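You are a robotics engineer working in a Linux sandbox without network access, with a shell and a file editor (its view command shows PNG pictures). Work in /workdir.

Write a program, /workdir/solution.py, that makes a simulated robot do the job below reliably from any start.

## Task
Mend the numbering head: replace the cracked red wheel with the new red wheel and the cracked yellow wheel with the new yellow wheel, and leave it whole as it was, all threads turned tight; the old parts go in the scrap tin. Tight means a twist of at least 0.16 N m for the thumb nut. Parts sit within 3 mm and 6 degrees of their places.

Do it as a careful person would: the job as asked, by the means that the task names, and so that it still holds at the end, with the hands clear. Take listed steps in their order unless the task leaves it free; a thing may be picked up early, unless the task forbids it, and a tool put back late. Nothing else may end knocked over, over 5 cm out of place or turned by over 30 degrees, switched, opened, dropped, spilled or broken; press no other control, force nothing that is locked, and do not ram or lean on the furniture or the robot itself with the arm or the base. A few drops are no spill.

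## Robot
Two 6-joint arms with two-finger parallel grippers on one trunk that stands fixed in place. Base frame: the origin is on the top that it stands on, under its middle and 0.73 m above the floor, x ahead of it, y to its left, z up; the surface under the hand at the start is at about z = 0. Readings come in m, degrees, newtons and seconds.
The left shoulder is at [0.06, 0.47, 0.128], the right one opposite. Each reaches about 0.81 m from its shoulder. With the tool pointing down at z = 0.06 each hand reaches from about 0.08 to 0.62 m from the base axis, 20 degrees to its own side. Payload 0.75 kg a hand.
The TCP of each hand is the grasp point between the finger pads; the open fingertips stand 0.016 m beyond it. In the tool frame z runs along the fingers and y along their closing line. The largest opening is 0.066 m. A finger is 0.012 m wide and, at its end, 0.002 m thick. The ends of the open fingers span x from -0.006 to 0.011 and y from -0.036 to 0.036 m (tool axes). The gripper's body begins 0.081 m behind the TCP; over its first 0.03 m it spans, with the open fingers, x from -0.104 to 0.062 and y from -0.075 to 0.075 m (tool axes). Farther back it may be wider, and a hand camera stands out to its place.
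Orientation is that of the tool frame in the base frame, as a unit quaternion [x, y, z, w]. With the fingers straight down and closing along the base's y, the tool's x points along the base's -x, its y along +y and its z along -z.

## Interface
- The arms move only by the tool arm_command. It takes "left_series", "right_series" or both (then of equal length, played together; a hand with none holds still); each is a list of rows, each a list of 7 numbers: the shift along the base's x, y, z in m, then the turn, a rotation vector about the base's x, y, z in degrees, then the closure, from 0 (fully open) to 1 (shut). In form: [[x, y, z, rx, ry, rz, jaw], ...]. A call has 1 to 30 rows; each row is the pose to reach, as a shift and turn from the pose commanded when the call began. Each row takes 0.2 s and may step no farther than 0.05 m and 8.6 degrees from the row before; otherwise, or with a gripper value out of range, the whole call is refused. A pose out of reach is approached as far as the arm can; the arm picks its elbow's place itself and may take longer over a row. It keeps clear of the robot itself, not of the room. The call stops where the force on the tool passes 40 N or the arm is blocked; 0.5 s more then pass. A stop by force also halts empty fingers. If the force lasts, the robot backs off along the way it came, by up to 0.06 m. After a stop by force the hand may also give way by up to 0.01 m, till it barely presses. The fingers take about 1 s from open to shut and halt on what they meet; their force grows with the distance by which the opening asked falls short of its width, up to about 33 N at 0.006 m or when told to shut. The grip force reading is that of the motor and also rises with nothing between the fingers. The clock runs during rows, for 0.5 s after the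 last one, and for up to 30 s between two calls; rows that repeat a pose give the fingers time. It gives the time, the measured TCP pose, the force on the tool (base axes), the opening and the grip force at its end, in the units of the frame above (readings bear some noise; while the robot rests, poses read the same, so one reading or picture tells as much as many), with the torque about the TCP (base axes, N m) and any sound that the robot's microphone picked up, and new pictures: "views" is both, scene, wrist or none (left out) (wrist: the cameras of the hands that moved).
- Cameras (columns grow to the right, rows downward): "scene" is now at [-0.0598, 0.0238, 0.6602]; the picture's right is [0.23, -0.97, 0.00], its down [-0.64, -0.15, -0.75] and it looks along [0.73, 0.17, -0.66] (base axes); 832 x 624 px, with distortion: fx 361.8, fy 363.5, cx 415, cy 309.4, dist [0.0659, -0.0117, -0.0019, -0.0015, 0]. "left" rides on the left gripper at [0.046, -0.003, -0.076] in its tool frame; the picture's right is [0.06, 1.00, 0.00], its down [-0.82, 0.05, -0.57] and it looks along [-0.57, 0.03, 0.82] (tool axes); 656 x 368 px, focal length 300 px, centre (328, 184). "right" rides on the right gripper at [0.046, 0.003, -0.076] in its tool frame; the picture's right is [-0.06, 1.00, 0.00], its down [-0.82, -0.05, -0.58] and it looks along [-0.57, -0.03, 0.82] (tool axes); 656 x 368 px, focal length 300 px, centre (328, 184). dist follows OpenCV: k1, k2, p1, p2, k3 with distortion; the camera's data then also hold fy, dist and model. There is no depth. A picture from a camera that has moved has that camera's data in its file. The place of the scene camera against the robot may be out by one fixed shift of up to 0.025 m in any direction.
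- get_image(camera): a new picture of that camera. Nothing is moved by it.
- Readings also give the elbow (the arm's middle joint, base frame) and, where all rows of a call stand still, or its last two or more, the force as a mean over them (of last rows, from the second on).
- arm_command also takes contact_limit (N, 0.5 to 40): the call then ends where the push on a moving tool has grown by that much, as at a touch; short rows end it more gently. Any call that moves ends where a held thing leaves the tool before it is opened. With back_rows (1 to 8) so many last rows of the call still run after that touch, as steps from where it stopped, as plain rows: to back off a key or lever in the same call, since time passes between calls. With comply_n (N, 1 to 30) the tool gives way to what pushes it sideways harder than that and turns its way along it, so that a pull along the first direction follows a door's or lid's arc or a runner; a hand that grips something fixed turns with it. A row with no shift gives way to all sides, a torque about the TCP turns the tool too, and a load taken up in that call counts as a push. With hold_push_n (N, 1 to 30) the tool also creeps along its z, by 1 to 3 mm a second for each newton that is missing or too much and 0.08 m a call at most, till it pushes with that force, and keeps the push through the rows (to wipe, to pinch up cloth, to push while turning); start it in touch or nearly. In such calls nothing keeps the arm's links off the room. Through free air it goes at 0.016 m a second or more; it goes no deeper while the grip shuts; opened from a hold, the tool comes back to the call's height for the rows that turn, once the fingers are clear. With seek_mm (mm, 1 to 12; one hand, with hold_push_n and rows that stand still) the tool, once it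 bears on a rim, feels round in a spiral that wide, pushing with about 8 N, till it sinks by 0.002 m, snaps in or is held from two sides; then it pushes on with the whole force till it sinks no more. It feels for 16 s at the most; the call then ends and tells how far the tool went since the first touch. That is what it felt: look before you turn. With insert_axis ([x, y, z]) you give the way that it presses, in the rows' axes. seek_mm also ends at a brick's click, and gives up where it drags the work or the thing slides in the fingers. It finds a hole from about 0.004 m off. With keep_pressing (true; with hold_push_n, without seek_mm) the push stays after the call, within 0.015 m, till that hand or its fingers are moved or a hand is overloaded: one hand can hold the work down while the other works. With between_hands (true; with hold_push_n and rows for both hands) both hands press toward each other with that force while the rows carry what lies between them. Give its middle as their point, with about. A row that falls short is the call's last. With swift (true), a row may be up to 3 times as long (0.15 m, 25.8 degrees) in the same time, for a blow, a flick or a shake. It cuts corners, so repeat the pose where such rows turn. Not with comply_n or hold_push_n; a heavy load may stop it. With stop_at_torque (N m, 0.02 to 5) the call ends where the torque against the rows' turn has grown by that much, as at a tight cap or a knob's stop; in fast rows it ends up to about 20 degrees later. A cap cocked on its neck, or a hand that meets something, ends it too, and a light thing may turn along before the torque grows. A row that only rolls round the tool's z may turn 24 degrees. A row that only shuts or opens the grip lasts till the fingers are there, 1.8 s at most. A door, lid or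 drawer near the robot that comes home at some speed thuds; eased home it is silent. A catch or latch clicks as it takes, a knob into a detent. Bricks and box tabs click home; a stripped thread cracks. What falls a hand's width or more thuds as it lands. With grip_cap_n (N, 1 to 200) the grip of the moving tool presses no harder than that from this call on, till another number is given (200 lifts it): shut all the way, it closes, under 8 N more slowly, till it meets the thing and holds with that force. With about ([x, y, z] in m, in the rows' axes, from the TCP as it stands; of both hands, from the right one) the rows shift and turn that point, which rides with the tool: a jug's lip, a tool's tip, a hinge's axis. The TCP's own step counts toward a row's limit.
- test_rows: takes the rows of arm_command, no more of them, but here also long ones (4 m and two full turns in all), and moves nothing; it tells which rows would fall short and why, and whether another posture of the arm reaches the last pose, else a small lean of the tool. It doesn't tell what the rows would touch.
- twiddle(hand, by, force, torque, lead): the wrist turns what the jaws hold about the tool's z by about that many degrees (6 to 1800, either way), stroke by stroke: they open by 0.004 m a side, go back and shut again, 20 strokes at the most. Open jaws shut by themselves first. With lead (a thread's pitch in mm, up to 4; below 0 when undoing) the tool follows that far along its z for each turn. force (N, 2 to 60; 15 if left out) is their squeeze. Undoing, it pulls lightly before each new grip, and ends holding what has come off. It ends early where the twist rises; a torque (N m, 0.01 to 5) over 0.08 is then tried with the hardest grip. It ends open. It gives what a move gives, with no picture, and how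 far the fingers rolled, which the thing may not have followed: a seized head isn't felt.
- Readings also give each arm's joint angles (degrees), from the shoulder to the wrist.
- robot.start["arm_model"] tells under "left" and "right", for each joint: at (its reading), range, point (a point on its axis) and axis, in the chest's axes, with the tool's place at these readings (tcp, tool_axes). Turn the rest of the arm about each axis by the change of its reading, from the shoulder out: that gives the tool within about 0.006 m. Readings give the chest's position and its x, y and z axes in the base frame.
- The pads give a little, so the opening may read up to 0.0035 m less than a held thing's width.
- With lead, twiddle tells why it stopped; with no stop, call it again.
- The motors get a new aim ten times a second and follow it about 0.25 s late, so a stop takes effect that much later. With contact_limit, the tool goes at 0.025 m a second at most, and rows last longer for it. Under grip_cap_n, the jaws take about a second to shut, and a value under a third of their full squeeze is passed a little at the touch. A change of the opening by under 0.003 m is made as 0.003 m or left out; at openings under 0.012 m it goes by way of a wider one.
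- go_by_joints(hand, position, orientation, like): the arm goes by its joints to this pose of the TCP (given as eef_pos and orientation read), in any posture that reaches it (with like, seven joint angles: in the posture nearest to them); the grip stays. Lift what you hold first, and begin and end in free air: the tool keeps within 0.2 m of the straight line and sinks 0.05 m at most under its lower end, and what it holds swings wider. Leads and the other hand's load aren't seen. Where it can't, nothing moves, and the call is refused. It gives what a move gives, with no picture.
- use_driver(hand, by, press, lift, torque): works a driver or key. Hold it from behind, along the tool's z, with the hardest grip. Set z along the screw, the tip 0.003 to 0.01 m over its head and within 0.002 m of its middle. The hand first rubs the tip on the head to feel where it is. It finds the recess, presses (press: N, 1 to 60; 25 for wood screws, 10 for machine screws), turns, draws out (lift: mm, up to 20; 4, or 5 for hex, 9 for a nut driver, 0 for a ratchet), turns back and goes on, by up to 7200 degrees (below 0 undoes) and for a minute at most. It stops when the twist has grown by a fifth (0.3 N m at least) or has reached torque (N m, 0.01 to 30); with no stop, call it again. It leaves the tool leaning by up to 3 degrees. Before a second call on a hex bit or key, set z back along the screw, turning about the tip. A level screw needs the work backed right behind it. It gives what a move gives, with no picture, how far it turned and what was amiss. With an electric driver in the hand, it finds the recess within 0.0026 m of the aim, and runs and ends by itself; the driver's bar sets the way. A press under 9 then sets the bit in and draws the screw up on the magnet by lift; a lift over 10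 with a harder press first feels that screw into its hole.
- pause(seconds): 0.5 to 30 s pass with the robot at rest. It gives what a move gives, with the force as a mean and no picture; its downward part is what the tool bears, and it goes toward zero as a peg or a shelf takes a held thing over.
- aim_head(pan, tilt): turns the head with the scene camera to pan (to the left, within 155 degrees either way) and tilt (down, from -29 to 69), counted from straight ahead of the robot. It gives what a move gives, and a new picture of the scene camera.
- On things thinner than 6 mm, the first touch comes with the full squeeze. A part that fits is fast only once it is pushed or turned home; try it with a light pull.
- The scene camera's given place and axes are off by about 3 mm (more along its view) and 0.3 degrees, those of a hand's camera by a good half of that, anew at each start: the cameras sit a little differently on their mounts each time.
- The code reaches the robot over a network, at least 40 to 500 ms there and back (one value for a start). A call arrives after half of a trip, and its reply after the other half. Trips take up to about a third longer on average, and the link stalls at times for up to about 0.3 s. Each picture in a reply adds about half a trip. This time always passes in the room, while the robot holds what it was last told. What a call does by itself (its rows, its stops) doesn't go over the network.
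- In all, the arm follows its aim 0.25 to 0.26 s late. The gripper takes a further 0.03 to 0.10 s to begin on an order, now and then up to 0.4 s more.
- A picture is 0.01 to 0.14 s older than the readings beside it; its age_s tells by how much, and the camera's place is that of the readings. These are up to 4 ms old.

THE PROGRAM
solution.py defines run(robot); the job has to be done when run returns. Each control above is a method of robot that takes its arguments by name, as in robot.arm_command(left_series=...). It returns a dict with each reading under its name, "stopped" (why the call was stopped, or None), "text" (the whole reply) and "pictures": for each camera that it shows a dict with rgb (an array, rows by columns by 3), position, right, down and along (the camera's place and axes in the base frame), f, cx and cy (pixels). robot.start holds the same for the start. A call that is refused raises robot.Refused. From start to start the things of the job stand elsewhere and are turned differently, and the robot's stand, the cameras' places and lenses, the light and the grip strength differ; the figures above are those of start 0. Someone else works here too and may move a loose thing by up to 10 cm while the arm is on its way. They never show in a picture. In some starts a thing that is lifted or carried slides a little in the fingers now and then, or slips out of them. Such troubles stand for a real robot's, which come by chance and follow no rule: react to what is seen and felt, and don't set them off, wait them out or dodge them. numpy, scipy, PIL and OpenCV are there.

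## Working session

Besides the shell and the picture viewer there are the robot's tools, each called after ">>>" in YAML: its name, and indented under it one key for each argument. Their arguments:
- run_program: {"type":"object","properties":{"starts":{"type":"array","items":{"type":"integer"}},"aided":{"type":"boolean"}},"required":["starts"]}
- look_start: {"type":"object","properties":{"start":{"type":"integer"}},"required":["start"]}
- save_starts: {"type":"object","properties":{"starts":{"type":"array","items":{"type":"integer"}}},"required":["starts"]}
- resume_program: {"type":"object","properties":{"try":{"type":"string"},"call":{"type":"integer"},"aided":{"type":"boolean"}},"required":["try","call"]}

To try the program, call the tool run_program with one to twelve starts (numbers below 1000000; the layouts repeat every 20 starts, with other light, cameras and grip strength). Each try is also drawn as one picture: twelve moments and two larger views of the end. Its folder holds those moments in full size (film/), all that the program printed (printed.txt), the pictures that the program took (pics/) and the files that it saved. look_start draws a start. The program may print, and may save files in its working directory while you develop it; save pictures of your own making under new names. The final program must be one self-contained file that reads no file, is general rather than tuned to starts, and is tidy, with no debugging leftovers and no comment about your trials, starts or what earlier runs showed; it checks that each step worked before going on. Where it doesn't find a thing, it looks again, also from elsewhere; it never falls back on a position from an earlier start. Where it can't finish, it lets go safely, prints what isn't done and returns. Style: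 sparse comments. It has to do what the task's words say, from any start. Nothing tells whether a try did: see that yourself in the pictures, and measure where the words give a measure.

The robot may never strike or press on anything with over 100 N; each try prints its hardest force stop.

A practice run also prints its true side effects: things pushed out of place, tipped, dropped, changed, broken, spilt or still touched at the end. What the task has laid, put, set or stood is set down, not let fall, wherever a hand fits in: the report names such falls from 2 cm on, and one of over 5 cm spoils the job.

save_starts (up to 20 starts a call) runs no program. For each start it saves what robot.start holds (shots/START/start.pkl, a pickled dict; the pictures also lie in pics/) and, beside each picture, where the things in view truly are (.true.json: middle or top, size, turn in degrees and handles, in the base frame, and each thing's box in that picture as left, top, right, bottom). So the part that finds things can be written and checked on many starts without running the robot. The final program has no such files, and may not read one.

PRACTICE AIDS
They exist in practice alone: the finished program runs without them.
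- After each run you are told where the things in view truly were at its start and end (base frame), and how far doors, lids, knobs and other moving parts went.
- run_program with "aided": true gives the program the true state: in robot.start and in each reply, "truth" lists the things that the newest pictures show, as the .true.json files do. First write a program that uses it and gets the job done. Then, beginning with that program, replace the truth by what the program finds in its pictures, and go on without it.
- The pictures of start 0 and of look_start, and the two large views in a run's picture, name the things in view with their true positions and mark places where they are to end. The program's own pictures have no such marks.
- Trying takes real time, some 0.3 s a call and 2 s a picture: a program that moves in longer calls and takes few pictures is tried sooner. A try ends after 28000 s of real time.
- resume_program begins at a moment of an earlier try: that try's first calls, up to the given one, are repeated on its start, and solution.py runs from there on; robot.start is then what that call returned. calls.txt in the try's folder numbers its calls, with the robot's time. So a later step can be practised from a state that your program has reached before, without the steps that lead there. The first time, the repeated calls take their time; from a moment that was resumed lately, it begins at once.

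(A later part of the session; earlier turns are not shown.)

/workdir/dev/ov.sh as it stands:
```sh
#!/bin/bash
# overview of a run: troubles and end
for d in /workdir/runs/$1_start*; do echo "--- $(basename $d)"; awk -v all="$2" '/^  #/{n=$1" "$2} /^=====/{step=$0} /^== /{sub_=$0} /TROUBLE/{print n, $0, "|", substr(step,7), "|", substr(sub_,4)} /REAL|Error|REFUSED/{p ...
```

>>> run_program:
  starts: [60,64,68,71,55,78,59,42,47,50,52,53]

```text
start 60: the program ran to its end; ended at 646 s after 554 calls; force stops 0; side effects: none; picture: runs/030_start60/film.png
truly, at the start (base frame, m): white wheel middle [0.35, 0.026, 0.047], turned -95.0 degrees; red wheel middle [0.379, 0.148, 0.018], turned -86.0 degrees; blue wheel middle [0.35, 0.026, 0.073], turned -95.0 degrees; yellow wheel middle [0.493, 0.319, 0.018], turned 40.0 degrees; end plate middle [0.35, 0.019, 0.098], turned -95.0 degrees; thumb nut middle [0.35, 0.026, 0.111], turned -95.0 degrees; cracked red wheel middle [0.35, 0.026, 0.06], turned -95.0 degrees; cracked yellow wheel middle [0.35, 0.026, 0.086], turned -95.0 degrees; scrap tin top [0.386, -0.185, 0.015], turned -95.0 degrees; scrap tin middle [0.386, -0.185, 0.022], turned -95.0 degrees; service block middle [0.35, 0.026, 0.063], turned -95.0 degrees; grey baize board middle [0.35, 0.026, 0.005], turned -95.0 degrees; leaflet middle [0.594, -0.156, 0.131], turned -91.0 degrees; sleeve heat sealer bar middle [0.628, 0.228, 0.096], turned to -0.0 degrees (shut 0.0, open 24.0); library seal press lever middle [0.339, 0.484, 0.132], turned to -0.0 degrees (shut 0.0, open 26.0); sleeve heat sealer middle [0.617, 0.229, 0.038], turned -95.0 degrees
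truly, at the end (base frame, m): white wheel middle [0.351, 0.026, 0.047], turned -95.0 degrees; red wheel middle [0.351, 0.026, 0.06], turned -95.0 degrees; blue wheel middle [0.351, 0.026, 0.073], turned -95.0 degrees; yellow wheel middle [0.351, 0.026, 0.086], turned -95.0 degrees; end plate middle [0.351, 0.019, 0.098], turned -96.0 degrees; thumb nut middle [0.351, 0.026, 0.111], turned -80.0 degrees; cracked red wheel middle [0.389, -0.157, 0.022], turned -149.0 degrees; cracked yellow wheel middle [0.387, -0.204, 0.022], turned -149.0 degrees; scrap tin top [0.387, -0.186, 0.015], turned -95.0 degrees; library seal press lever middle [0.339, 0.484, 0.132], turned to -0.0 degrees (shut 0.0, open 26.0); library seal press seal die middle [0.366, 0.482, 0.058], slid to -0.0 (shut 0.0, open 0.016); library seal press middle [0.366, 0.482, 0.05], turned -95.0 degrees; numbering press knob middle [0.26, -0.663, 0.075], turned to -0.0 degrees (shut 0.0, open 18.0); hole punch lever middle [0.361, 0.673, 0.075], turned to -0.0 degrees (shut 0.0, open 20.0); postage printer print key middle [0.543, -0.477, 0.13], slid to -0.0 (shut 0.0, open 0.003); numbering press middle [0.263, -0.664, 0.043], turned -95.0 degrees
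truly, parts that move: sleeve heat sealer bar turns from 0 (shut) to 24 (open) degrees: -0 at the start, -0 to -0 on the way, -0 at the end; library seal press lever turns from 0 (shut) to 26 (open) degrees: -0 at the start, -0 to -0 on the way, -0 at the end; library seal press seal die slides from 0 (shut) to 16 (open) mm: -0 at the start, -0 to -0 on the way, -0 at the end; hole punch lever turns from 0 (shut) to 20 (open) degrees: -0 at the start, -0 to -0 on the way, -0 at the end; numbering press knob turns from 0 (shut) to 18 (open) degrees: -0 at the start, -0 to -0 on the way, -0 at the end; postage printer print key slides from 0 (shut) to 3 (open) mm: -0 at the start, -0 to -0 on the way, -0 at the end; coin counting bank zero key slides from 0 (shut) to 3 (open) mm: -0 at the start, -0 to -0 on the way, -0 at the end; coin counting bank lid turns from 0 (shut) to 100 (open) degrees: -0 at the start, -0 to -0 on the way, -0 at the end

start 64: the program ran to its end; ended at 690 s after 580 calls; force stops 0; side effects: none; picture: runs/030_start64/film.png
truly, at the start (base frame, m): white wheel middle [0.362, 0.107, 0.048], turned -97.0 degrees; red wheel middle [0.476, 0.186, 0.018], turned -60.0 degrees; blue wheel middle [0.362, 0.107, 0.075], turned -97.0 degrees; yellow wheel middle [0.45, 0.39, 0.018], turned 134.0 degrees; end plate middle [0.361, 0.099, 0.101], turned -97.0 degrees; thumb nut middle [0.362, 0.107, 0.114], turned -97.0 degrees; cracked red wheel middle [0.362, 0.107, 0.061], turned -97.0 degrees; cracked yellow wheel middle [0.362, 0.107, 0.089], turned -97.0 degrees; scrap tin top [0.391, -0.094, 0.015], turned -97.0 degrees; scrap tin middle [0.391, -0.094, 0.022], turned -97.0 degrees; service block middle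 [0.362, 0.107, 0.064], turned -97.0 degrees; grey baize board middle [0.362, 0.107, 0.005], turned -97.0 degrees; leaflet middle [0.616, -0.078, 0.122], turned -103.0 degrees; picture postcard middle [0.732, -0.124, 0.308], turned -97.0 degrees; postage printer print key middle [0.537, -0.403, 0.13], slid to -0.0 (shut 0.0, open 0.003); library seal press lever middle [0.366, 0.565, 0.132], turned to -0.0 degrees (shut 0.0, open 26.0)
truly, at the end (base frame, m): white wheel middle [0.362, 0.107, 0.048], turned -97.0 degrees; red wheel middle [0.363, 0.106, 0.061], turned -98.0 degrees; blue wheel middle [0.363, 0.107, 0.075], turned -97.0 degrees; yellow wheel middle [0.362, 0.107, 0.089], turned -98.0 degrees; end plate middle [0.361, 0.099, 0.101], turned -97.0 degrees; thumb nut middle [0.363, 0.107, 0.114], turned -32.0 degrees; cracked red wheel middle [0.395, -0.066, 0.022], turned -115.0 degrees; cracked yellow wheel middle [0.387, -0.124, 0.022], turned -151.0 degrees; scrap tin top [0.392, -0.094, 0.015], turned -97.0 degrees; library seal press lever middle [0.366, 0.565, 0.132], turned to -0.0 degrees (shut 0.0, open 26.0); numbering press knob middle [0.248, -0.579, 0.075], turned to -0.0 degrees (shut 0.0, open 18.0); library seal press seal die middle [0.393, 0.562, 0.058], slid to -0.0 (shut 0.0, open 0.016); numbering press middle [0.251, -0.579, 0.043], turned -97.0 degrees; postage printer print key middle [0.537, -0.403, 0.13], slid to -0.0 (shut 0.0, open 0.003); library seal press middle [0.393, 0.562, 0.05], turned -97.0 degrees; postage printer middle [0.55, -0.404, 0.062], turned -97.0 degrees
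truly, parts that move: postage printer print key slides from 0 (shut) to 3 (open) mm: -0 at the start, -0 to -0 on the way, -0 at the end; library seal press lever turns from 0 (shut) to 26 (open) degrees: -0 at the start, -0 to -0 on the way, -0 at the end; library seal press seal die slides from 0 (shut) to 16 (open) mm: -0 at the start, -0 to -0 on the way, -0 at the end; numbering press knob turns from 0 (shut) to 18 (open) degrees: -0 at the start, -0 to -0 on the way, -0 at the end; sleeve heat sealer bar turns from 0 (shut) to 24 (open) degrees: -0 at the start, -0 to -0 on the way, -0 at the end; hole punch lever turns from 0 (shut) to 20 (open) degrees: -0 at the start, -0 to -0 on the way, -0 at the end; coin counting bank zero key slides from 0 (shut) to 3 (open) mm: -0 at the start, -0 to -0 on the way, -0 at the end

start 68: the program ran to its end; ended at 780 s after 574 calls; force stops 0; side effects: none; picture: runs/030_start68/film.png
truly, at the start (base frame, m): white wheel middle [0.319, 0.208, 0.046], turned -92.0 degrees; red wheel middle [0.424, 0.326, 0.017], turned -106.0 degrees; blue wheel middle [0.319, 0.208, 0.074], turned -92.0 degrees; yellow wheel middle [0.438, 0.455, 0.017], turned 58.0 degrees; end plate middle [0.318, 0.2, 0.1], turned -92.0 degrees; thumb nut middle [0.319, 0.208, 0.113], turned -92.0 degrees; cracked red wheel middle [0.319, 0.208, 0.06], turned -92.0 degrees; cracked yellow wheel middle [0.319, 0.208, 0.088], turned -92.0 degrees; scrap tin top [0.362, -0.002, 0.013], turned -92.0 degrees; postcard bundle middle [0.562, -0.513, 0.053], turned -111.0 degrees; numbering press middle [0.264, -0.486, 0.041], turned -92.0 degrees; postcard bundle middle [0.551, -0.502, 0.031], turned -85.0 degrees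; postage printer print key middle [0.535, -0.286, 0.128], slid to -0.0 (shut 0.0, open 0.003); library seal press lever middle [0.286, 0.664, 0.131], turned to -0.0 degrees (shut 0.0, open 26.0); postcard bundle middle [0.556, -0.507, 0.009], turned -102.0 degrees; postage printer middle [0.548, -0.287, 0.061], turned -92.0 degrees
truly, at the end (base frame, m): white wheel middle [0.317, 0.207, 0.046], turned -92.0 degrees; red wheel middle [0.317, 0.207, 0.06], turned -95.0 degrees; blue wheel middle [0.317, 0.207, 0.074], turned -95.0 degrees; yellow wheel middle [0.317, 0.207, 0.088], turned -95.0 degrees; end plate middle [0.316, 0.2, 0.1], turned -95.0 degrees; thumb nut middle [0.317, 0.207, 0.113], turned 54.0 degrees; cracked red wheel middle [0.364, 0.023, 0.02], turned -75.0 degrees; cracked yellow wheel middle [0.36, -0.024, 0.02], turned -75.0 degrees; scrap tin top [0.362, -0.002, 0.013], turned -92.0 degrees; numbering press knob middle [0.261, -0.486, 0.073], turned to -0.0 degrees (shut 0.0, open 18.0); library seal press lever middle [0.286, 0.664, 0.131], turned to -0.0 degrees (shut 0.0, open 26.0); numbering press middle [0.264, -0.486, 0.041], turned -92.0 degrees; library seal press seal die middle [0.313, 0.663, 0.057], slid to -0.0 (shut 0.0, open 0.016); library seal press middle [0.313, 0.663, 0.048], turned -92.0 degrees; postage printer print key middle [0.535, -0.286, 0.128], slid to -0.0 (shut 0.0, open 0.003); postcard bundle middle [0.562, -0.513, 0.053], turned -111.0 degrees
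truly, parts that move: postage printer print key slides from 0 (shut) to 3 (open) mm: -0 at the start, -0 to -0 on the way, -0 at the end; library seal press lever turns from 0 (shut) to 26 (open) degrees: -0 at the start, -0 to -0 on the way, -0 at the end; library seal press seal die slides from 0 (shut) to 16 (open) mm: -0 at the start, -0 to -0 on the way, -0 at the end; sleeve heat sealer bar turns from 0 (shut) to 24 (open) degrees: -0 at the start, -0 to -0 on the way, -0 at the end; numbering press knob turns from 0 (shut) to 18 (open) degrees: -0 at the start, -0 to -0 on the way, -0 at the end

start 71: the program ran to its end; ended at 781 s after 679 calls; force stops 0; side effects: none; picture: runs/030_start71/film.png
truly, at the start (base frame, m): white wheel middle [0.333, 0.077, 0.047], turned -94.0 degrees; red wheel middle [0.445, 0.157, 0.018], turned -36.0 degrees; blue wheel middle [0.333, 0.077, 0.074], turned -94.0 degrees; yellow wheel middle [0.473, 0.354, 0.018], turned 32.0 degrees; end plate middle [0.332, 0.069, 0.099], turned -94.0 degrees; thumb nut middle [0.333, 0.077, 0.113], turned -94.0 degrees; cracked red wheel middle [0.333, 0.077, 0.061], turned -94.0 degrees; cracked yellow wheel middle [0.333, 0.077, 0.088], turned -94.0 degrees; scrap tin top [0.37, -0.127, 0.015], turned -94.0 degrees; scrap tin middle [0.37, -0.127, 0.023], turned -94.0 degrees; service block middle [0.333, 0.077, 0.063], turned -94.0 degrees; grey baize board middle [0.333, 0.077, 0.005], turned -94.0 degrees; leaflet middle [0.577, -0.091, 0.138], turned -94.0 degrees; sleeve heat sealer bar middle [0.608, 0.283, 0.096], turned to -0.0 degrees (shut 0.0, open 24.0); library seal press lever middle [0.315, 0.534, 0.132], turned to -0.0 degrees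 (shut 0.0, open 26.0); sleeve heat sealer middle [0.597, 0.283, 0.038], turned -94.0 degrees
truly, at the end (base frame, m): white wheel middle [0.328, 0.078, 0.047], turned -97.0 degrees; red wheel middle [0.328, 0.078, 0.061], turned -99.0 degrees; blue wheel middle [0.328, 0.078, 0.074], turned -99.0 degrees; yellow wheel middle [0.328, 0.078, 0.088], turned -99.0 degrees; end plate middle [0.327, 0.07, 0.099], turned -99.0 degrees; thumb nut middle [0.328, 0.078, 0.113], turned 58.0 degrees; cracked red wheel middle [0.375, -0.099, 0.022], turned -113.0 degrees; cracked yellow wheel middle [0.369, -0.147, 0.022], turned -148.0 degrees; scrap tin top [0.37, -0.127, 0.015], turned -94.0 degrees; library seal press lever middle [0.315, 0.534, 0.132], turned to -0.0 degrees (shut 0.0, open 26.0); library seal press seal die middle [0.342, 0.532, 0.059], slid to -0.0 (shut 0.0, open 0.016); numbering press knob middle [0.253, -0.614, 0.075], turned to -0.0 degrees (shut 0.0, open 18.0); library seal press middle [0.342, 0.532, 0.05], turned -94.0 degrees; postage printer print key middle [0.533, -0.424, 0.13], slid to -0.0 (shut 0.0, open 0.003); numbering press middle [0.256, -0.614, 0.043], turned -94.0 degrees; hole punch lever middle [0.333, 0.724, 0.075], turned to -0.0 degrees (shut 0.0, open 20.0)
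truly, parts that move: sleeve heat sealer bar turns from 0 (shut) to 24 (open) degrees: -0 at the start, -0 to -0 on the way, -0 at the end; library seal press lever turns from 0 (shut) to 26 (open) degrees: -0 at the start, -0 to -0 on the way, -0 at the end; library seal press seal die slides from 0 (shut) to 16 (open) mm: -0 at the start, -0 to -0 on the way, -0 at the end; numbering press knob turns from 0 (shut) to 18 (open) degrees: -0 at the start, -0 to -0 on the way, -0 at the end; postage printer print key slides from 0 (shut) to 3 (open) mm: -0 at the start, -0 to -0 on the way, -0 at the end; hole punch lever turns from 0 (shut) to 20 (open) degrees: -0 at the start, -0 to -0 on the way, -0 at the end; coin counting bank zero key slides from 0 (shut) to 3 (open) mm: -0 at the start, -0 to -0 on the way, -0 at the end

start 55: the program ran to its end; ended at 692 s after 554 calls; force stops 0; side effects: none; picture: runs/030_start55/film.png
truly, at the start (base frame, m): white wheel middle [0.317, 0.171, 0.036], turned -89.0 degrees; red wheel middle [0.373, 0.278, 0.008], turned 26.0 degrees; blue wheel middle [0.317, 0.171, 0.063], turned -89.0 degrees; yellow wheel middle [0.437, 0.427, 0.008], turned -167.0 degrees; end plate middle [0.317, 0.163, 0.087], turned -89.0 degrees; thumb nut middle [0.317, 0.171, 0.1], turned -89.0 degrees; cracked red wheel middle [0.317, 0.171, 0.049], turned -89.0 degrees; cracked yellow wheel middle [0.317, 0.171, 0.076], turned -89.0 degrees; scrap tin top [0.371, -0.028, 0.006], turned -89.0 degrees; numbering press knob middle [0.297, -0.525, 0.065], turned to -0.0 degrees (shut 0.0, open 18.0); numbering press middle [0.3, -0.525, 0.033], turned -89.0 degrees; postage printer print key middle [0.56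, -0.311, 0.12], slid to -0.0 (shut 0.0, open 0.003); postcard bundle middle [0.599, -0.535, 0.045], turned -108.0 degrees; postcard bundle middle [0.588, -0.525, 0.023], turned -82.0 degrees; postcard bundle middle [0.593, -0.53, 0.001], turned -99.0 degrees; postage printer middle [0.572, -0.311, 0.053], turned -89.0 degrees
truly, at the end (base frame, m): white wheel middle [0.316, 0.17, 0.036], turned -89.0 degrees; red wheel middle [0.316, 0.17, 0.049], turned -89.0 degrees; blue wheel middle [0.316, 0.17, 0.063], turned -90.0 degrees; yellow wheel middle [0.316, 0.17, 0.076], turned -90.0 degrees; end plate middle [0.315, 0.163, 0.087], turned -90.0 degrees; thumb nut middle [0.316, 0.17, 0.1], turned -115.0 degrees; cracked red wheel middle [0.372, -0.001, 0.012], turned -71.0 degrees; cracked yellow wheel middle [0.371, -0.053, 0.012], turned -109.0 degrees; scrap tin top [0.371, -0.028, 0.006], turned -89.0 degrees; numbering press knob middle [0.297, -0.525, 0.065], turned to -0.0 degrees (shut 0.0, open 18.0); library seal press lever middle [0.259, 0.625, 0.123], turned to -0.0 degrees (shut 0.0, open 26.0); library seal press seal die middle [0.287, 0.625, 0.049], slid to -0.0 (shut 0.0, open 0.016); numbering press middle [0.3, -0.525, 0.033], turned -89.0 degrees; library seal press middle [0.287, 0.625, 0.04], turned -89.0 degrees; postage printer print key middle [0.56, -0.311, 0.12], slid to -0.0 (shut 0.0, open 0.003); sleeve heat sealer bar middle [0.573, 0.399, 0.086], turned to -0.0 degrees (shut 0.0, open 24.0)
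truly, parts that move: numbering press knob turns from 0 (shut) to 18 (open) degrees: -0 at the start, -0 to -0 on the way, -0 at the end; postage printer print key slides from 0 (shut) to 3 (open) mm: -0 at the start, -0 to -0 on the way, -0 at the end; library seal press lever turns from 0 (shut) to 26 (open) degrees: -0 at the start, -0 to -0 on the way, -0 at the end; library seal press seal die slides from 0 (shut) to 16 (open) mm: -0 at the start, -0 to -0 on the way, -0 at the end; sleeve heat sealer bar turns from 0 (shut) to 24 (open) degrees: -0 at the start, -0 to -0 on the way, -0 at the end; coin counting bank zero key slides from 0 (shut) to 3 (open) mm: -0 at the start, -0 to -0 on the way, -0 at the end

start 78: the program ran to its end; ended at 1007 s after 642 calls; force stops 0; side effects: none; picture: runs/030_start78/film.png
truly, at the start (base frame, m): white wheel middle [0.305, 0.015, 0.046], turned -87.0 degrees; red wheel middle [0.378, 0.2, 0.017], turned 35.0 degrees; blue wheel middle [0.305, 0.015, 0.073], turned -87.0 degrees; yellow wheel middle [0.396, 0.33, 0.017], turned 26.0 degrees; end plate middle [0.306, 0.008, 0.098], turned -87.0 degrees; thumb nut middle [0.305, 0.015, 0.111], turned -87.0 degrees; cracked red wheel middle [0.305, 0.015, 0.06], turned -87.0 degrees; cracked yellow wheel middle [0.305, 0.015, 0.087], turned -87.0 degrees; scrap tin top [0.369, -0.185, 0.014], turned -87.0 degrees; postage printer print key middle [0.568, -0.456, 0.129], slid to -0.0 (shut 0.0, open 0.003); service block middle [0.305, 0.015, 0.063], turned -87.0 degrees; grey baize board middle [0.305, 0.015, 0.005], turned -87.0 degrees; postage printer middle [0.58, -0.455, 0.062], turned -87.0 degrees; numbering press knob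 middle [0.313, -0.68, 0.074], turned to -0.0 degrees (shut 0.0, open 18.0); sleeve heat sealer bar middle [0.552, 0.254, 0.096], turned to -0.0 degrees (shut 0.0, open 24.0); numbering press middle [0.317, -0.68, 0.042], turned -87.0 degrees
truly, at the end (base frame, m): white wheel middle [0.306, 0.015, 0.046], turned -84.0 degrees; red wheel middle [0.306, 0.014, 0.06], turned -87.0 degrees; blue wheel middle [0.307, 0.014, 0.073], turned -87.0 degrees; yellow wheel middle [0.306, 0.014, 0.087], turned -87.0 degrees; end plate middle [0.307, 0.006, 0.098], turned -86.0 degrees; thumb nut middle [0.306, 0.014, 0.111], turned 167.0 degrees; cracked red wheel middle [0.369, -0.155, 0.021], turned -177.0 degrees; cracked yellow wheel middle [0.371, -0.204, 0.021], turned -177.0 degrees; scrap tin top [0.369, -0.186, 0.014], turned -87.0 degrees; library seal press lever middle [0.23, 0.467, 0.132], turned to -0.0 degrees (shut 0.0, open 26.0); library seal press seal die middle [0.257, 0.468, 0.058], slid to -0.0 (shut 0.0, open 0.016); library seal press middle [0.257, 0.468, 0.049], turned -87.0 degrees; coin counting bank zero key middle [0.464, 0.535, 0.079], slid to -0.0 (shut 0.0, open 0.003); hole punch lever middle [0.224, 0.657, 0.074], turned to -0.0 degrees (shut 0.0, open 20.0); numbering press knob middle [0.313, -0.68, 0.074], turned to -0.0 degrees (shut 0.0, open 18.0); postage printer print key middle [0.568, -0.456, 0.129], slid to -0.0 (shut 0.0, open 0.003)
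truly, parts that move: postage printer print key slides from 0 (shut) to 3 (open) mm: -0 at the start, -0 to -0 on the way, -0 at the end; numbering press knob turns from 0 (shut) to 18 (open) degrees: -0 at the start, -0 to -0 on the way, -0 at the end; sleeve heat sealer bar turns from 0 (shut) to 24 (open) degrees: -0 at the start, -0 to -0 on the way, -0 at the end; library seal press lever turns from 0 (shut) to 26 (open) degrees: -0 at the start, -0 to -0 on the way, -0 at the end; library seal press seal die slides from 0 (shut) to 16 (open) mm: -0 at the start, -0 to -0 on the way, -0 at the end; coin counting bank zero key slides from 0 (shut) to 3 (open) mm: -0 at the start, -0 to -0 on the way, -0 at the end; hole punch lever turns from 0 (shut) to 20 (open) degrees: -0 at the start, -0 to -0 on the way, -0 at the end; coin counting bank lid turns from 0 (shut) to 100 (open) degrees: -0 at the start, -0 to -0 on the way, -0 at the end

start 59: the program ran to its end; ended at 827 s after 567 calls; force stops 0; side effects: none; picture: runs/030_start59/film.png
truly, at the start (base frame, m): white wheel middle [0.354, 0.112, 0.04], turned -92.0 degrees; red wheel middle [0.477, 0.204, 0.011], turned 4.0 degrees; blue wheel middle [0.354, 0.112, 0.066], turned -92.0 degrees; yellow wheel middle [0.402, 0.431, 0.011], turned -72.0 degrees; end plate middle [0.354, 0.105, 0.09], turned -92.0 degrees; thumb nut middle [0.354, 0.112, 0.103], turned -92.0 degrees; cracked red wheel middle [0.354, 0.112, 0.053], turned -92.0 degrees; cracked yellow wheel middle [0.354, 0.112, 0.079], turned -92.0 degrees; scrap tin top [0.403, -0.091, 0.009], turned -92.0 degrees; scrap tin middle [0.403, -0.091, 0.015], turned -92.0 degrees; sleeve heat sealer bar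 middle [0.62, 0.33, 0.09], turned to -0.0 degrees (shut 0.0, open 24.0); service block middle [0.354, 0.112, 0.055], turned -92.0 degrees; library seal press lever middle [0.316, 0.568, 0.126], turned to -0.0 degrees (shut 0.0, open 26.0); grey baize board middle [0.354, 0.112, -0.001], turned -92.0 degrees; sleeve heat sealer middle [0.609, 0.33, 0.031], turned -92.0 degrees; leaflet middle [0.612, -0.04, 0.127], turned -92.0 degrees
truly, at the end (base frame, m): white wheel middle [0.355, 0.111, 0.04], turned -90.0 degrees; red wheel middle [0.355, 0.111, 0.053], turned -92.0 degrees; blue wheel middle [0.355, 0.111, 0.066], turned -92.0 degrees; yellow wheel middle [0.355, 0.111, 0.079], turned -92.0 degrees; end plate middle [0.355, 0.104, 0.09], turned -92.0 degrees; thumb nut middle [0.355, 0.111, 0.103], turned 59.0 degrees; cracked red wheel middle [0.406, -0.067, 0.015], turned -110.0 degrees; cracked yellow wheel middle [0.409, -0.123, 0.015], turned 179.0 degrees; scrap tin top [0.404, -0.091, 0.009], turned -92.0 degrees; library seal press lever middle [0.316, 0.568, 0.126], turned to -0.0 degrees (shut 0.0, open 26.0); numbering press knob middle [0.305, -0.582, 0.068], turned to -0.0 degrees (shut 0.0, open 18.0); library seal press seal die middle [0.343, 0.568, 0.052], slid to -0.0 (shut 0.0, open 0.016); library seal press middle [0.343, 0.568, 0.043], turned -92.0 degrees; numbering press middle [0.309, -0.582, 0.036], turned -92.0 degrees; postage printer print key middle [0.577, -0.379, 0.124], slid to -0.0 (shut 0.0, open 0.003); hole punch lever middle [0.326, 0.758, 0.068], turned to -0.0 degrees (shut 0.0, open 20.0)
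truly, parts that move: sleeve heat sealer bar turns from 0 (shut) to 24 (open) degrees: -0 at the start, -0 to -0 on the way, -0 at the end; library seal press lever turns from 0 (shut) to 26 (open) degrees: -0 at the start, -0 to -0 on the way, -0 at the end; library seal press seal die slides from 0 (shut) to 16 (open) mm: -0 at the start, -0 to -0 on the way, -0 at the end; postage printer print key slides from 0 (shut) to 3 (open) mm: -0 at the start, -0 to -0 on the way, -0 at the end; hole punch lever turns from 0 (shut) to 20 (open) degrees: -0 at the start, -0 to -0 on the way, -0 at the end; coin counting bank zero key slides from 0 (shut) to 3 (open) mm: -0 at the start, -0 to -0 on the way, -0 at the end; numbering press knob turns from 0 (shut) to 18 (open) degrees: -0 at the start, -0 to -0 on the way, -0 at the end

start 42: the program ran to its end; ended at 885 s after 671 calls; force stops 0; side effects: none; picture: runs/030_start42/film.png
truly, at the start (base frame, m): white wheel middle [0.325, 0.067, 0.04], turned -85.0 degrees; red wheel middle [0.299, 0.217, 0.012], turned -121.0 degrees; blue wheel middle [0.325, 0.067, 0.065], turned -85.0 degrees; yellow wheel middle [0.304, 0.402, 0.011], turned -169.0 degrees; end plate middle [0.326, 0.06, 0.089], turned -85.0 degrees; thumb nut middle [0.325, 0.067, 0.102], turned -85.0 degrees; cracked red wheel middle [0.325, 0.067, 0.053], turned -85.0 degrees; cracked yellow wheel middle [0.325, 0.067, 0.078], turned -85.0 degrees; scrap tin top [0.397, -0.126, 0.01], turned -85.0 degrees; numbering press knob middle [0.356, -0.628, 0.069], turned to -0.0 degrees (shut 0.0, open 18.0); postage printer print key middle [0.603, -0.395, 0.124], slid to -0.0 (shut 0.0, open 0.003); service block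 middle [0.325, 0.067, 0.055], turned -85.0 degrees; grey baize board middle [0.325, 0.067, 0.0], turned -85.0 degrees; numbering press middle [0.36, -0.627, 0.037], turned -85.0 degrees; postage printer middle [0.615, -0.394, 0.057], turned -85.0 degrees; sleeve heat sealer bar middle [0.564, 0.314, 0.091], turned to -0.0 degrees (shut 0.0, open 24.0)
truly, at the end (base frame, m): white wheel middle [0.324, 0.068, 0.04], turned -89.0 degrees; red wheel middle [0.323, 0.068, 0.053], turned -89.0 degrees; blue wheel middle [0.324, 0.067, 0.065], turned -88.0 degrees; yellow wheel middle [0.323, 0.067, 0.078], turned -87.0 degrees; end plate middle [0.324, 0.06, 0.089], turned -88.0 degrees; thumb nut middle [0.324, 0.067, 0.102], turned 13.0 degrees; cracked red wheel middle [0.394, -0.106, 0.016], turned -103.0 degrees; cracked yellow wheel middle [0.399, -0.158, 0.016], turned -175.0 degrees; scrap tin top [0.398, -0.127, 0.01], turned -85.0 degrees; library seal press lever middle [0.249, 0.529, 0.127], turned to -0.0 degrees (shut 0.0, open 26.0); library seal press seal die middle [0.276, 0.529, 0.053], slid to -0.0 (shut 0.0, open 0.016); library seal press middle [0.276, 0.529, 0.044], turned -88.0 degrees; numbering press knob middle [0.356, -0.628, 0.069], turned to -0.0 degrees (shut 0.0, open 18.0); coin counting bank zero key middle [0.466, 0.592, 0.074], slid to -0.0 (shut 0.0, open 0.003); hole punch lever middle [0.222, 0.706, 0.069], turned to -0.0 degrees (shut 0.0, open 20.0); numbering press middle [0.36, -0.627, 0.037], turned -85.0 degrees
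truly, parts that move: numbering press knob turns from 0 (shut) to 18 (open) degrees: -0 at the start, -0 to -0 on the way, -0 at the end; postage printer print key slides from 0 (shut) to 3 (open) mm: -0 at the start, -0 to -0 on the way, -0 at the end; sleeve heat sealer bar turns from 0 (shut) to 24 (open) degrees: -0 at the start, -0 to -0 on the way, -0 at the end; library seal press lever turns from 0 (shut) to 26 (open) degrees: -0 at the start, -0 to -0 on the way, -0 at the end; library seal press seal die slides from 0 (shut) to 16 (open) mm: -0 at the start, -0 to -0 on the way, -0 at the end; coin counting bank zero key slides from 0 (shut) to 3 (open) mm: -0 at the start, -0 to -0 on the way, -0 at the end; hole punch lever turns from 0 (shut) to 20 (open) degrees: -0 at the start, -0 to -0 on the way, -0 at the end

start 47: the program ran to its end; ended at 926 s after 668 calls; force stops 0; side effects: none; picture: runs/030_start47/film.png
truly, at the start (base frame, m): white wheel middle [0.353, 0.197, 0.041], turned -91.0 degrees; red wheel middle [0.398, 0.333, 0.014], turned -65.0 degrees; blue wheel middle [0.353, 0.197, 0.067], turned -91.0 degrees; yellow wheel middle [0.328, 0.508, 0.014], turned -42.0 degrees; end plate middle [0.353, 0.19, 0.091], turned -91.0 degrees; thumb nut middle [0.353, 0.197, 0.104], turned -91.0 degrees; cracked red wheel middle [0.353, 0.197, 0.054], turned -91.0 degrees; cracked yellow wheel middle [0.353, 0.197, 0.08], turned -91.0 degrees; scrap tin top [0.4, 0.0, 0.011], turned -91.0 degrees; numbering press knob middle [0.308, -0.497, 0.071], turned to -0.0 degrees (shut 0.0, open 18.0); numbering press middle [0.311, -0.497, 0.039], turned -91.0 degrees; library seal press lever middle [0.312,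 0.653, 0.129], turned to -0.0 degrees (shut 0.0, open 26.0); postage printer print key middle [0.578, -0.293, 0.126], slid to -0.0 (shut 0.0, open 0.003); postcard bundle middle [0.609, -0.519, 0.051], turned -110.0 degrees; postcard bundle middle [0.599, -0.508, 0.029], turned -84.0 degrees; postcard bundle middle [0.604, -0.514, 0.007], turned -101.0 degrees
truly, at the end (base frame, m): 
truly, parts that move: numbering press knob turns from 0 (shut) to 18 (open) degrees: -0 at the start, -0 to -0 on the way, -0 at the end; library seal press lever turns from 0 (shut) to 26 (open) degrees: -0 at the start, -0 to -0 on the way, -0 at the end; postage printer print key slides from 0 (shut) to 3 (open) mm: -0 at the start, -0 to -0 on the way, -0 at the end; library seal press seal die slides from 0 (shut) to 16 (open) mm: -0 at the start, -0 to -0 on the way, -0 at the end; sleeve heat sealer bar turns from 0 (shut) to 24 (open) degrees: -0 at the start, -0 to -0 on the way, -0 at the end; hole punch lever turns from 0 (shut) to 20 (open) degrees: -0 at the start, -0 to -0 on the way, -0 at the end
Stopped, as the thumb nut is nowhere to be seen. Not done: tighten the thumb nut.

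start 50: the program ran to its end; ended at 806 s after 703 calls; force stops 0; side effects: none; picture: runs/030_start50/film.png
truly, at the start (base frame, m): white wheel middle [0.307, 0.072, 0.041], turned -87.0 degrees; red wheel middle [0.327, 0.188, 0.012], turned -106.0 degrees; blue wheel middle [0.307, 0.072, 0.067], turned -87.0 degrees; yellow wheel middle [0.345, 0.4, 0.012], turned -107.0 degrees; end plate middle [0.307, 0.064, 0.091], turned -87.0 degrees; thumb nut middle [0.307, 0.072, 0.104], turned -87.0 degrees; cracked red wheel middle [0.307, 0.072, 0.054], turned -87.0 degrees; cracked yellow wheel middle [0.307, 0.072, 0.08], turned -87.0 degrees; scrap tin top [0.371, -0.134, 0.01], turned -87.0 degrees; postage printer print key middle [0.565, -0.401, 0.124], slid to -0.0 (shut 0.0, open 0.003); numbering press knob middle [0.309, -0.624, 0.069], turned to -0.0 degrees (shut 0.0, open 18.0); service block middle [0.307, 0.072, 0.057], turned -87.0 degrees; postage printer middle [0.578, -0.401, 0.057], turned -87.0 degrees; grey baize board middle [0.307, 0.072, 0.0], turned -87.0 degrees; numbering press middle [0.313, -0.623, 0.037], turned -87.0 degrees; sleeve heat sealer bar middle [0.556, 0.309, 0.091], turned to -0.0 degrees (shut 0.0, open 24.0)
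truly, at the end (base frame, m): white wheel middle [0.309, 0.074, 0.041], turned -83.0 degrees; red wheel middle [0.31, 0.075, 0.054], turned -83.0 degrees; blue wheel middle [0.31, 0.074, 0.067], turned -84.0 degrees; yellow wheel middle [0.31, 0.074, 0.08], turned -84.0 degrees; end plate middle [0.31, 0.066, 0.091], turned -83.0 degrees; thumb nut middle [0.31, 0.074, 0.104], turned 81.0 degrees; cracked red wheel middle [0.368, -0.101, 0.017], turned -177.0 degrees; cracked yellow wheel middle [0.373, -0.156, 0.017], turned -141.0 degrees; scrap tin top [0.371, -0.134, 0.01], turned -87.0 degrees; library seal press lever middle [0.236, 0.527, 0.127], turned to -0.0 degrees (shut 0.0, open 26.0); library seal press seal die middle [0.263, 0.528, 0.053], slid to -0.0 (shut 0.0, open 0.016); numbering press knob middle [0.309, -0.624, 0.069], turned to -0.0 degrees (shut 0.0, open 18.0); library seal press middle [0.263, 0.528, 0.044], turned -88.0 degrees; coin counting bank zero key middle [0.47, 0.59, 0.074], slid to -0.0 (shut 0.0, open 0.003); numbering press middle [0.313, -0.623, 0.037], turned -87.0 degrees; hole punch lever middle [0.231, 0.714, 0.069], turned to -0.0 degrees (shut 0.0, open 20.0)
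truly, parts that move: postage printer print key slides from 0 (shut) to 3 (open) mm: -0 at the start, -0 to -0 on the way, -0 at the end; numbering press knob turns from 0 (shut) to 18 (open) degrees: -0 at the start, -0 to -0 on the way, -0 at the end; sleeve heat sealer bar turns from 0 (shut) to 24 (open) degrees: -0 at the start, -0 to -0 on the way, -0 at the end; library seal press lever turns from 0 (shut) to 26 (open) degrees: -0 at the start, -0 to -0 on the way, -0 at the end; library seal press seal die slides from 0 (shut) to 16 (open) mm: -0 at the start, -0 to -0 on the way, -0 at the end; coin counting bank zero key slides from 0 (shut) to 3 (open) mm: -0 at the start, -0 to -0 on the way, -0 at the end; hole punch lever turns from 0 (shut) to 20 (open) degrees: -0 at the start, -0 to -0 on the way, -0 at the end

start 52: the program ran to its end; ended at 778 s after 592 calls; force stops 0; side effects: none; picture: runs/030_start52/film.png
truly, at the start (base frame, m): white wheel middle [0.336, 0.127, 0.046], turned -92.0 degrees; red wheel middle [0.364, 0.254, 0.016], turned -92.0 degrees; blue wheel middle [0.336, 0.127, 0.074], turned -92.0 degrees; yellow wheel middle [0.368, 0.46, 0.013], turned -14.0 degrees; end plate middle [0.336, 0.119, 0.1], turned -92.0 degrees; thumb nut middle [0.336, 0.127, 0.113], turned -92.0 degrees; cracked red wheel middle [0.336, 0.127, 0.06], turned -92.0 degrees; cracked yellow wheel middle [0.336, 0.127, 0.088], turned -92.0 degrees; scrap tin top [0.382, -0.071, 0.014], turned -92.0 degrees; scrap tin middle [0.382, -0.071, 0.021], turned -92.0 degrees; service block middle [0.336, 0.127, 0.063], turned -92.0 degrees; grey baize board middle [0.336, 0.127, 0.003], turned -92.0 degrees; leaflet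 middle [0.584, -0.034, 0.134], turned -92.0 degrees; library seal press lever middle [0.305, 0.584, 0.13], turned to -0.0 degrees (shut 0.0, open 26.0); sleeve heat sealer bar middle [0.605, 0.34, 0.094], turned to -0.0 degrees (shut 0.0, open 24.0); library seal press seal die middle [0.332, 0.583, 0.056], slid to -0.0 (shut 0.0, open 0.016)
truly, at the end (base frame, m): white wheel middle [0.336, 0.127, 0.046], turned -92.0 degrees; red wheel middle [0.336, 0.127, 0.06], turned -92.0 degrees; blue wheel middle [0.336, 0.127, 0.074], turned -92.0 degrees; yellow wheel middle [0.336, 0.126, 0.088], turned -93.0 degrees; end plate middle [0.335, 0.119, 0.1], turned -93.0 degrees; thumb nut middle [0.336, 0.127, 0.113], turned 100.0 degrees; cracked red wheel middle [0.385, -0.039, 0.021], turned -75.0 degrees; cracked yellow wheel middle [0.378, -0.095, 0.021], turned 142.0 degrees; scrap tin top [0.382, -0.071, 0.014], turned -93.0 degrees; library seal press lever middle [0.305, 0.584, 0.13], turned to -0.0 degrees (shut 0.0, open 26.0); numbering press knob middle [0.276, -0.566, 0.073], turned to -0.0 degrees (shut 0.0, open 18.0); library seal press seal die middle [0.332, 0.583, 0.056], slid to -0.0 (shut 0.0, open 0.016); library seal press middle [0.332, 0.583, 0.048], turned -92.0 degrees; numbering press middle [0.279, -0.566, 0.041], turned -92.0 degrees; postage printer print key middle [0.551, -0.368, 0.128], slid to -0.0 (shut 0.0, open 0.003); coin counting bank zero key middle [0.545, 0.628, 0.078], slid to -0.0 (shut 0.0, open 0.003)
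truly, parts that move: library seal press lever turns from 0 (shut) to 26 (open) degrees: -0 at the start, -0 to -0 on the way, -0 at the end; sleeve heat sealer bar turns from 0 (shut) to 24 (open) degrees: -0 at the start, -0 to -0 on the way, -0 at the end; library seal press seal die slides from 0 (shut) to 16 (open) mm: -0 at the start, -0 to -0 on the way, -0 at the end; postage printer print key slides from 0 (shut) to 3 (open) mm: -0 at the start, -0 to -0 on the way, -0 at the end; coin counting bank zero key slides from 0 (shut) to 3 (open) mm: -0 at the start, -0 to -0 on the way, -0 at the end; hole punch lever turns from 0 (shut) to 20 (open) degrees: -0 at the start, -0 to -0 on the way, -0 at the end; numbering press knob turns from 0 (shut) to 18 (open) degrees: -0 at the start, -0 to -0 on the way, -0 at the end

start 53: the program ran to its end; ended at 753 s after 592 calls; force stops 0; side effects: none; picture: runs/030_start53/film.png
truly, at the start (base frame, m): white wheel middle [0.317, 0.157, 0.042], turned -88.0 degrees; red wheel middle [0.393, 0.311, 0.014], turned -150.0 degrees; blue wheel middle [0.317, 0.157, 0.069], turned -88.0 degrees; yellow wheel middle [0.357, 0.49, 0.011], turned 141.0 degrees; end plate middle [0.317, 0.15, 0.093], turned -88.0 degrees; thumb nut middle [0.317, 0.157, 0.106], turned -88.0 degrees; cracked red wheel middle [0.317, 0.157, 0.055], turned -88.0 degrees; cracked yellow wheel middle [0.317, 0.157, 0.082], turned -88.0 degrees; scrap tin top [0.376, -0.035, 0.011], turned -88.0 degrees; numbering press knob middle [0.314, -0.538, 0.071], turned to -0.0 degrees (shut 0.0, open 18.0); sleeve heat sealer bar middle [0.568, 0.392, 0.093], turned to -0.0 degrees (shut 0.0, open 24.0); numbering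 press middle [0.318, -0.538, 0.039], turned -88.0 degrees; postage printer print key middle [0.572, -0.318, 0.126], slid to -0.0 (shut 0.0, open 0.003); sleeve heat sealer middle [0.557, 0.392, 0.034], turned -88.0 degrees; postcard bundle middle [0.616, -0.542, 0.051], turned -107.0 degrees; postcard bundle middle [0.605, -0.532, 0.029], turned -81.0 degrees
truly, at the end (base frame, m): white wheel middle [0.317, 0.158, 0.042], turned -88.0 degrees; red wheel middle [0.318, 0.158, 0.055], turned -88.0 degrees; blue wheel middle [0.318, 0.158, 0.069], turned -88.0 degrees; yellow wheel middle [0.318, 0.157, 0.082], turned -88.0 degrees; end plate middle [0.318, 0.151, 0.093], turned -88.0 degrees; thumb nut middle [0.317, 0.158, 0.106], turned -61.0 degrees; cracked red wheel middle [0.381, -0.009, 0.018], turned -71.0 degrees; cracked yellow wheel middle [0.379, -0.064, 0.018], turned -71.0 degrees; scrap tin top [0.377, -0.035, 0.011], turned -88.0 degrees; library seal press lever middle [0.248, 0.61, 0.129], turned to -0.0 degrees (shut 0.0, open 26.0); numbering press knob middle [0.314, -0.538, 0.071], turned to -0.0 degrees (shut 0.0, open 18.0); library seal press seal die middle [0.276, 0.611, 0.055], slid to -0.0 (shut 0.0, open 0.016); numbering press middle [0.318, -0.538, 0.039], turned -88.0 degrees; library seal press middle [0.276, 0.611, 0.046], turned -88.0 degrees; sleeve heat sealer bar middle [0.568, 0.392, 0.093], turned to -0.0 degrees (shut 0.0, open 24.0); coin counting bank zero key middle [0.484, 0.674, 0.076], slid to -0.0 (shut 0.0, open 0.003)
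truly, parts that move: numbering press knob turns from 0 (shut) to 18 (open) degrees: -0 at the start, -0 to -0 on the way, -0 at the end; sleeve heat sealer bar turns from 0 (shut) to 24 (open) degrees: -0 at the start, -0 to -0 on the way, -0 at the end; postage printer print key slides from 0 (shut) to 3 (open) mm: -0 at the start, -0 to -0 on the way, -0 at the end; library seal press lever turns from 0 (shut) to 26 (open) degrees: -0 at the start, -0 to -0 on the way, -0 at the end; library seal press seal die slides from 0 (shut) to 16 (open) mm: -0 at the start, -0 to -0 on the way, -0 at the end; coin counting bank zero key slides from 0 (shut) to 3 (open) mm: -0 at the start, -0 to -0 on the way, -0 at the end
```

```bash
cd /workdir && dev/ov.sh 030 | grep -v REAL | cut -c1-150; grep -c "turn over" runs/030_*/log.txt | tr '\n' ' '; grep -h collar runs/030_*/log.txt | awk '{print $2}' | sort -g | tail -5
```

```text
--- 030_start42
#165 233 TROUBLE the end plate slipped from the fingers | take off the end plate | put aside end plate
#207 287 TROUBLE the cracked yellow wheel is not where it was | scrap the cracked yellow wheel | grasp cracked yellow wheel right -162
#472 610 TROUBLE the end plate slipped from the fingers | put on the end plate | bring end plate
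--- 030_start47
#466 627 TROUBLE the thumb nut slipped from the fingers | tighten the thumb nut | bring thumb nut
#502 678 TROUBLE the thumb nut is nowhere to be seen | tighten the thumb nut | bring thumb nut
#536 730 TROUBLE the thumb nut is nowhere to be seen | tighten the thumb nut | bring thumb nut
#567 775 TROUBLE the thumb nut is nowhere to be seen | tighten the thumb nut | bring thumb nut
#598 821 TROUBLE the thumb nut is nowhere to be seen | tighten the thumb nut | bring thumb nut
#634 876 TROUBLE the thumb nut is nowhere to be seen | tighten the thumb nut | bring thumb nut
#665 922 TROUBLE the thumb nut is nowhere to be seen | tighten the thumb nut | bring thumb nut
--- 030_start50
#324 375 TROUBLE the cracked red wheel is not where it was | scrap the cracked red wheel | grasp cracked red wheel right -90
#475 533 TROUBLE the end plate slipped from the fingers | put on the end plate | bring end plate
#497 558 TROUBLE the end plate slipped from the fingers | put on the end plate | put aside end plate
#541 601 TROUBLE the thumb nut slipped from the fingers | tighten the thumb nut | bring thumb nut
--- 030_start52
--- 030_start53
#354 439 TROUBLE the yellow wheel slipped from the fingers | put on the yellow wheel | put aside yellow wheel
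#399 488 TROUBLE the yellow wheel is not where it was | put on the yellow wheel | grasp yellow wheel left 18
--- 030_start55
#440 539 TROUBLE the head is not where it was | tighten the thumb nut | bring thumb nut
--- 030_start59
--- 030_start60
#373 424 TROUBLE the yellow wheel slipped from the fingers | put on the yellow wheel | put aside yellow wheel
--- 030_start64
#181 223 TROUBLE the cracked yellow wheel is not where it was | scrap the cracked yellow wheel | grasp cracked yellow wheel right 54
--- 030_start68
--- 030_start71
#398 456 TROUBLE the blue wheel is not where it was | put on the blue wheel | grasp blue wheel left -18
--- 030_start78
#42 71 TROUBLE the fingers missed the thumb nut | take off the thumb nut | grasp thumb nut left -134.352
#463 712 TROUBLE the head is not where it was | put on the end plate | bring end plate
#488 750 TROUBLE the end plate slipped from the fingers | put on the end plate | bring end plate
runs/030_start42/log.txt:0 runs/030_start47/log.txt:0 runs/030_start50/log.txt:0 runs/030_start52/log.txt:0 runs/030_start53/log.txt:0 runs/030_start55/log.txt:0 runs/030_start59/log.txt:0 runs/030_start60/log.txt:0 runs/030_start64/log.txt:0 runs/030_start68/log.txt:0 runs/030_start71/log.txt:0 runs/030_start78/log.txt:0 -0.327
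-0.321
-0.298
-0.278
-0.232
```

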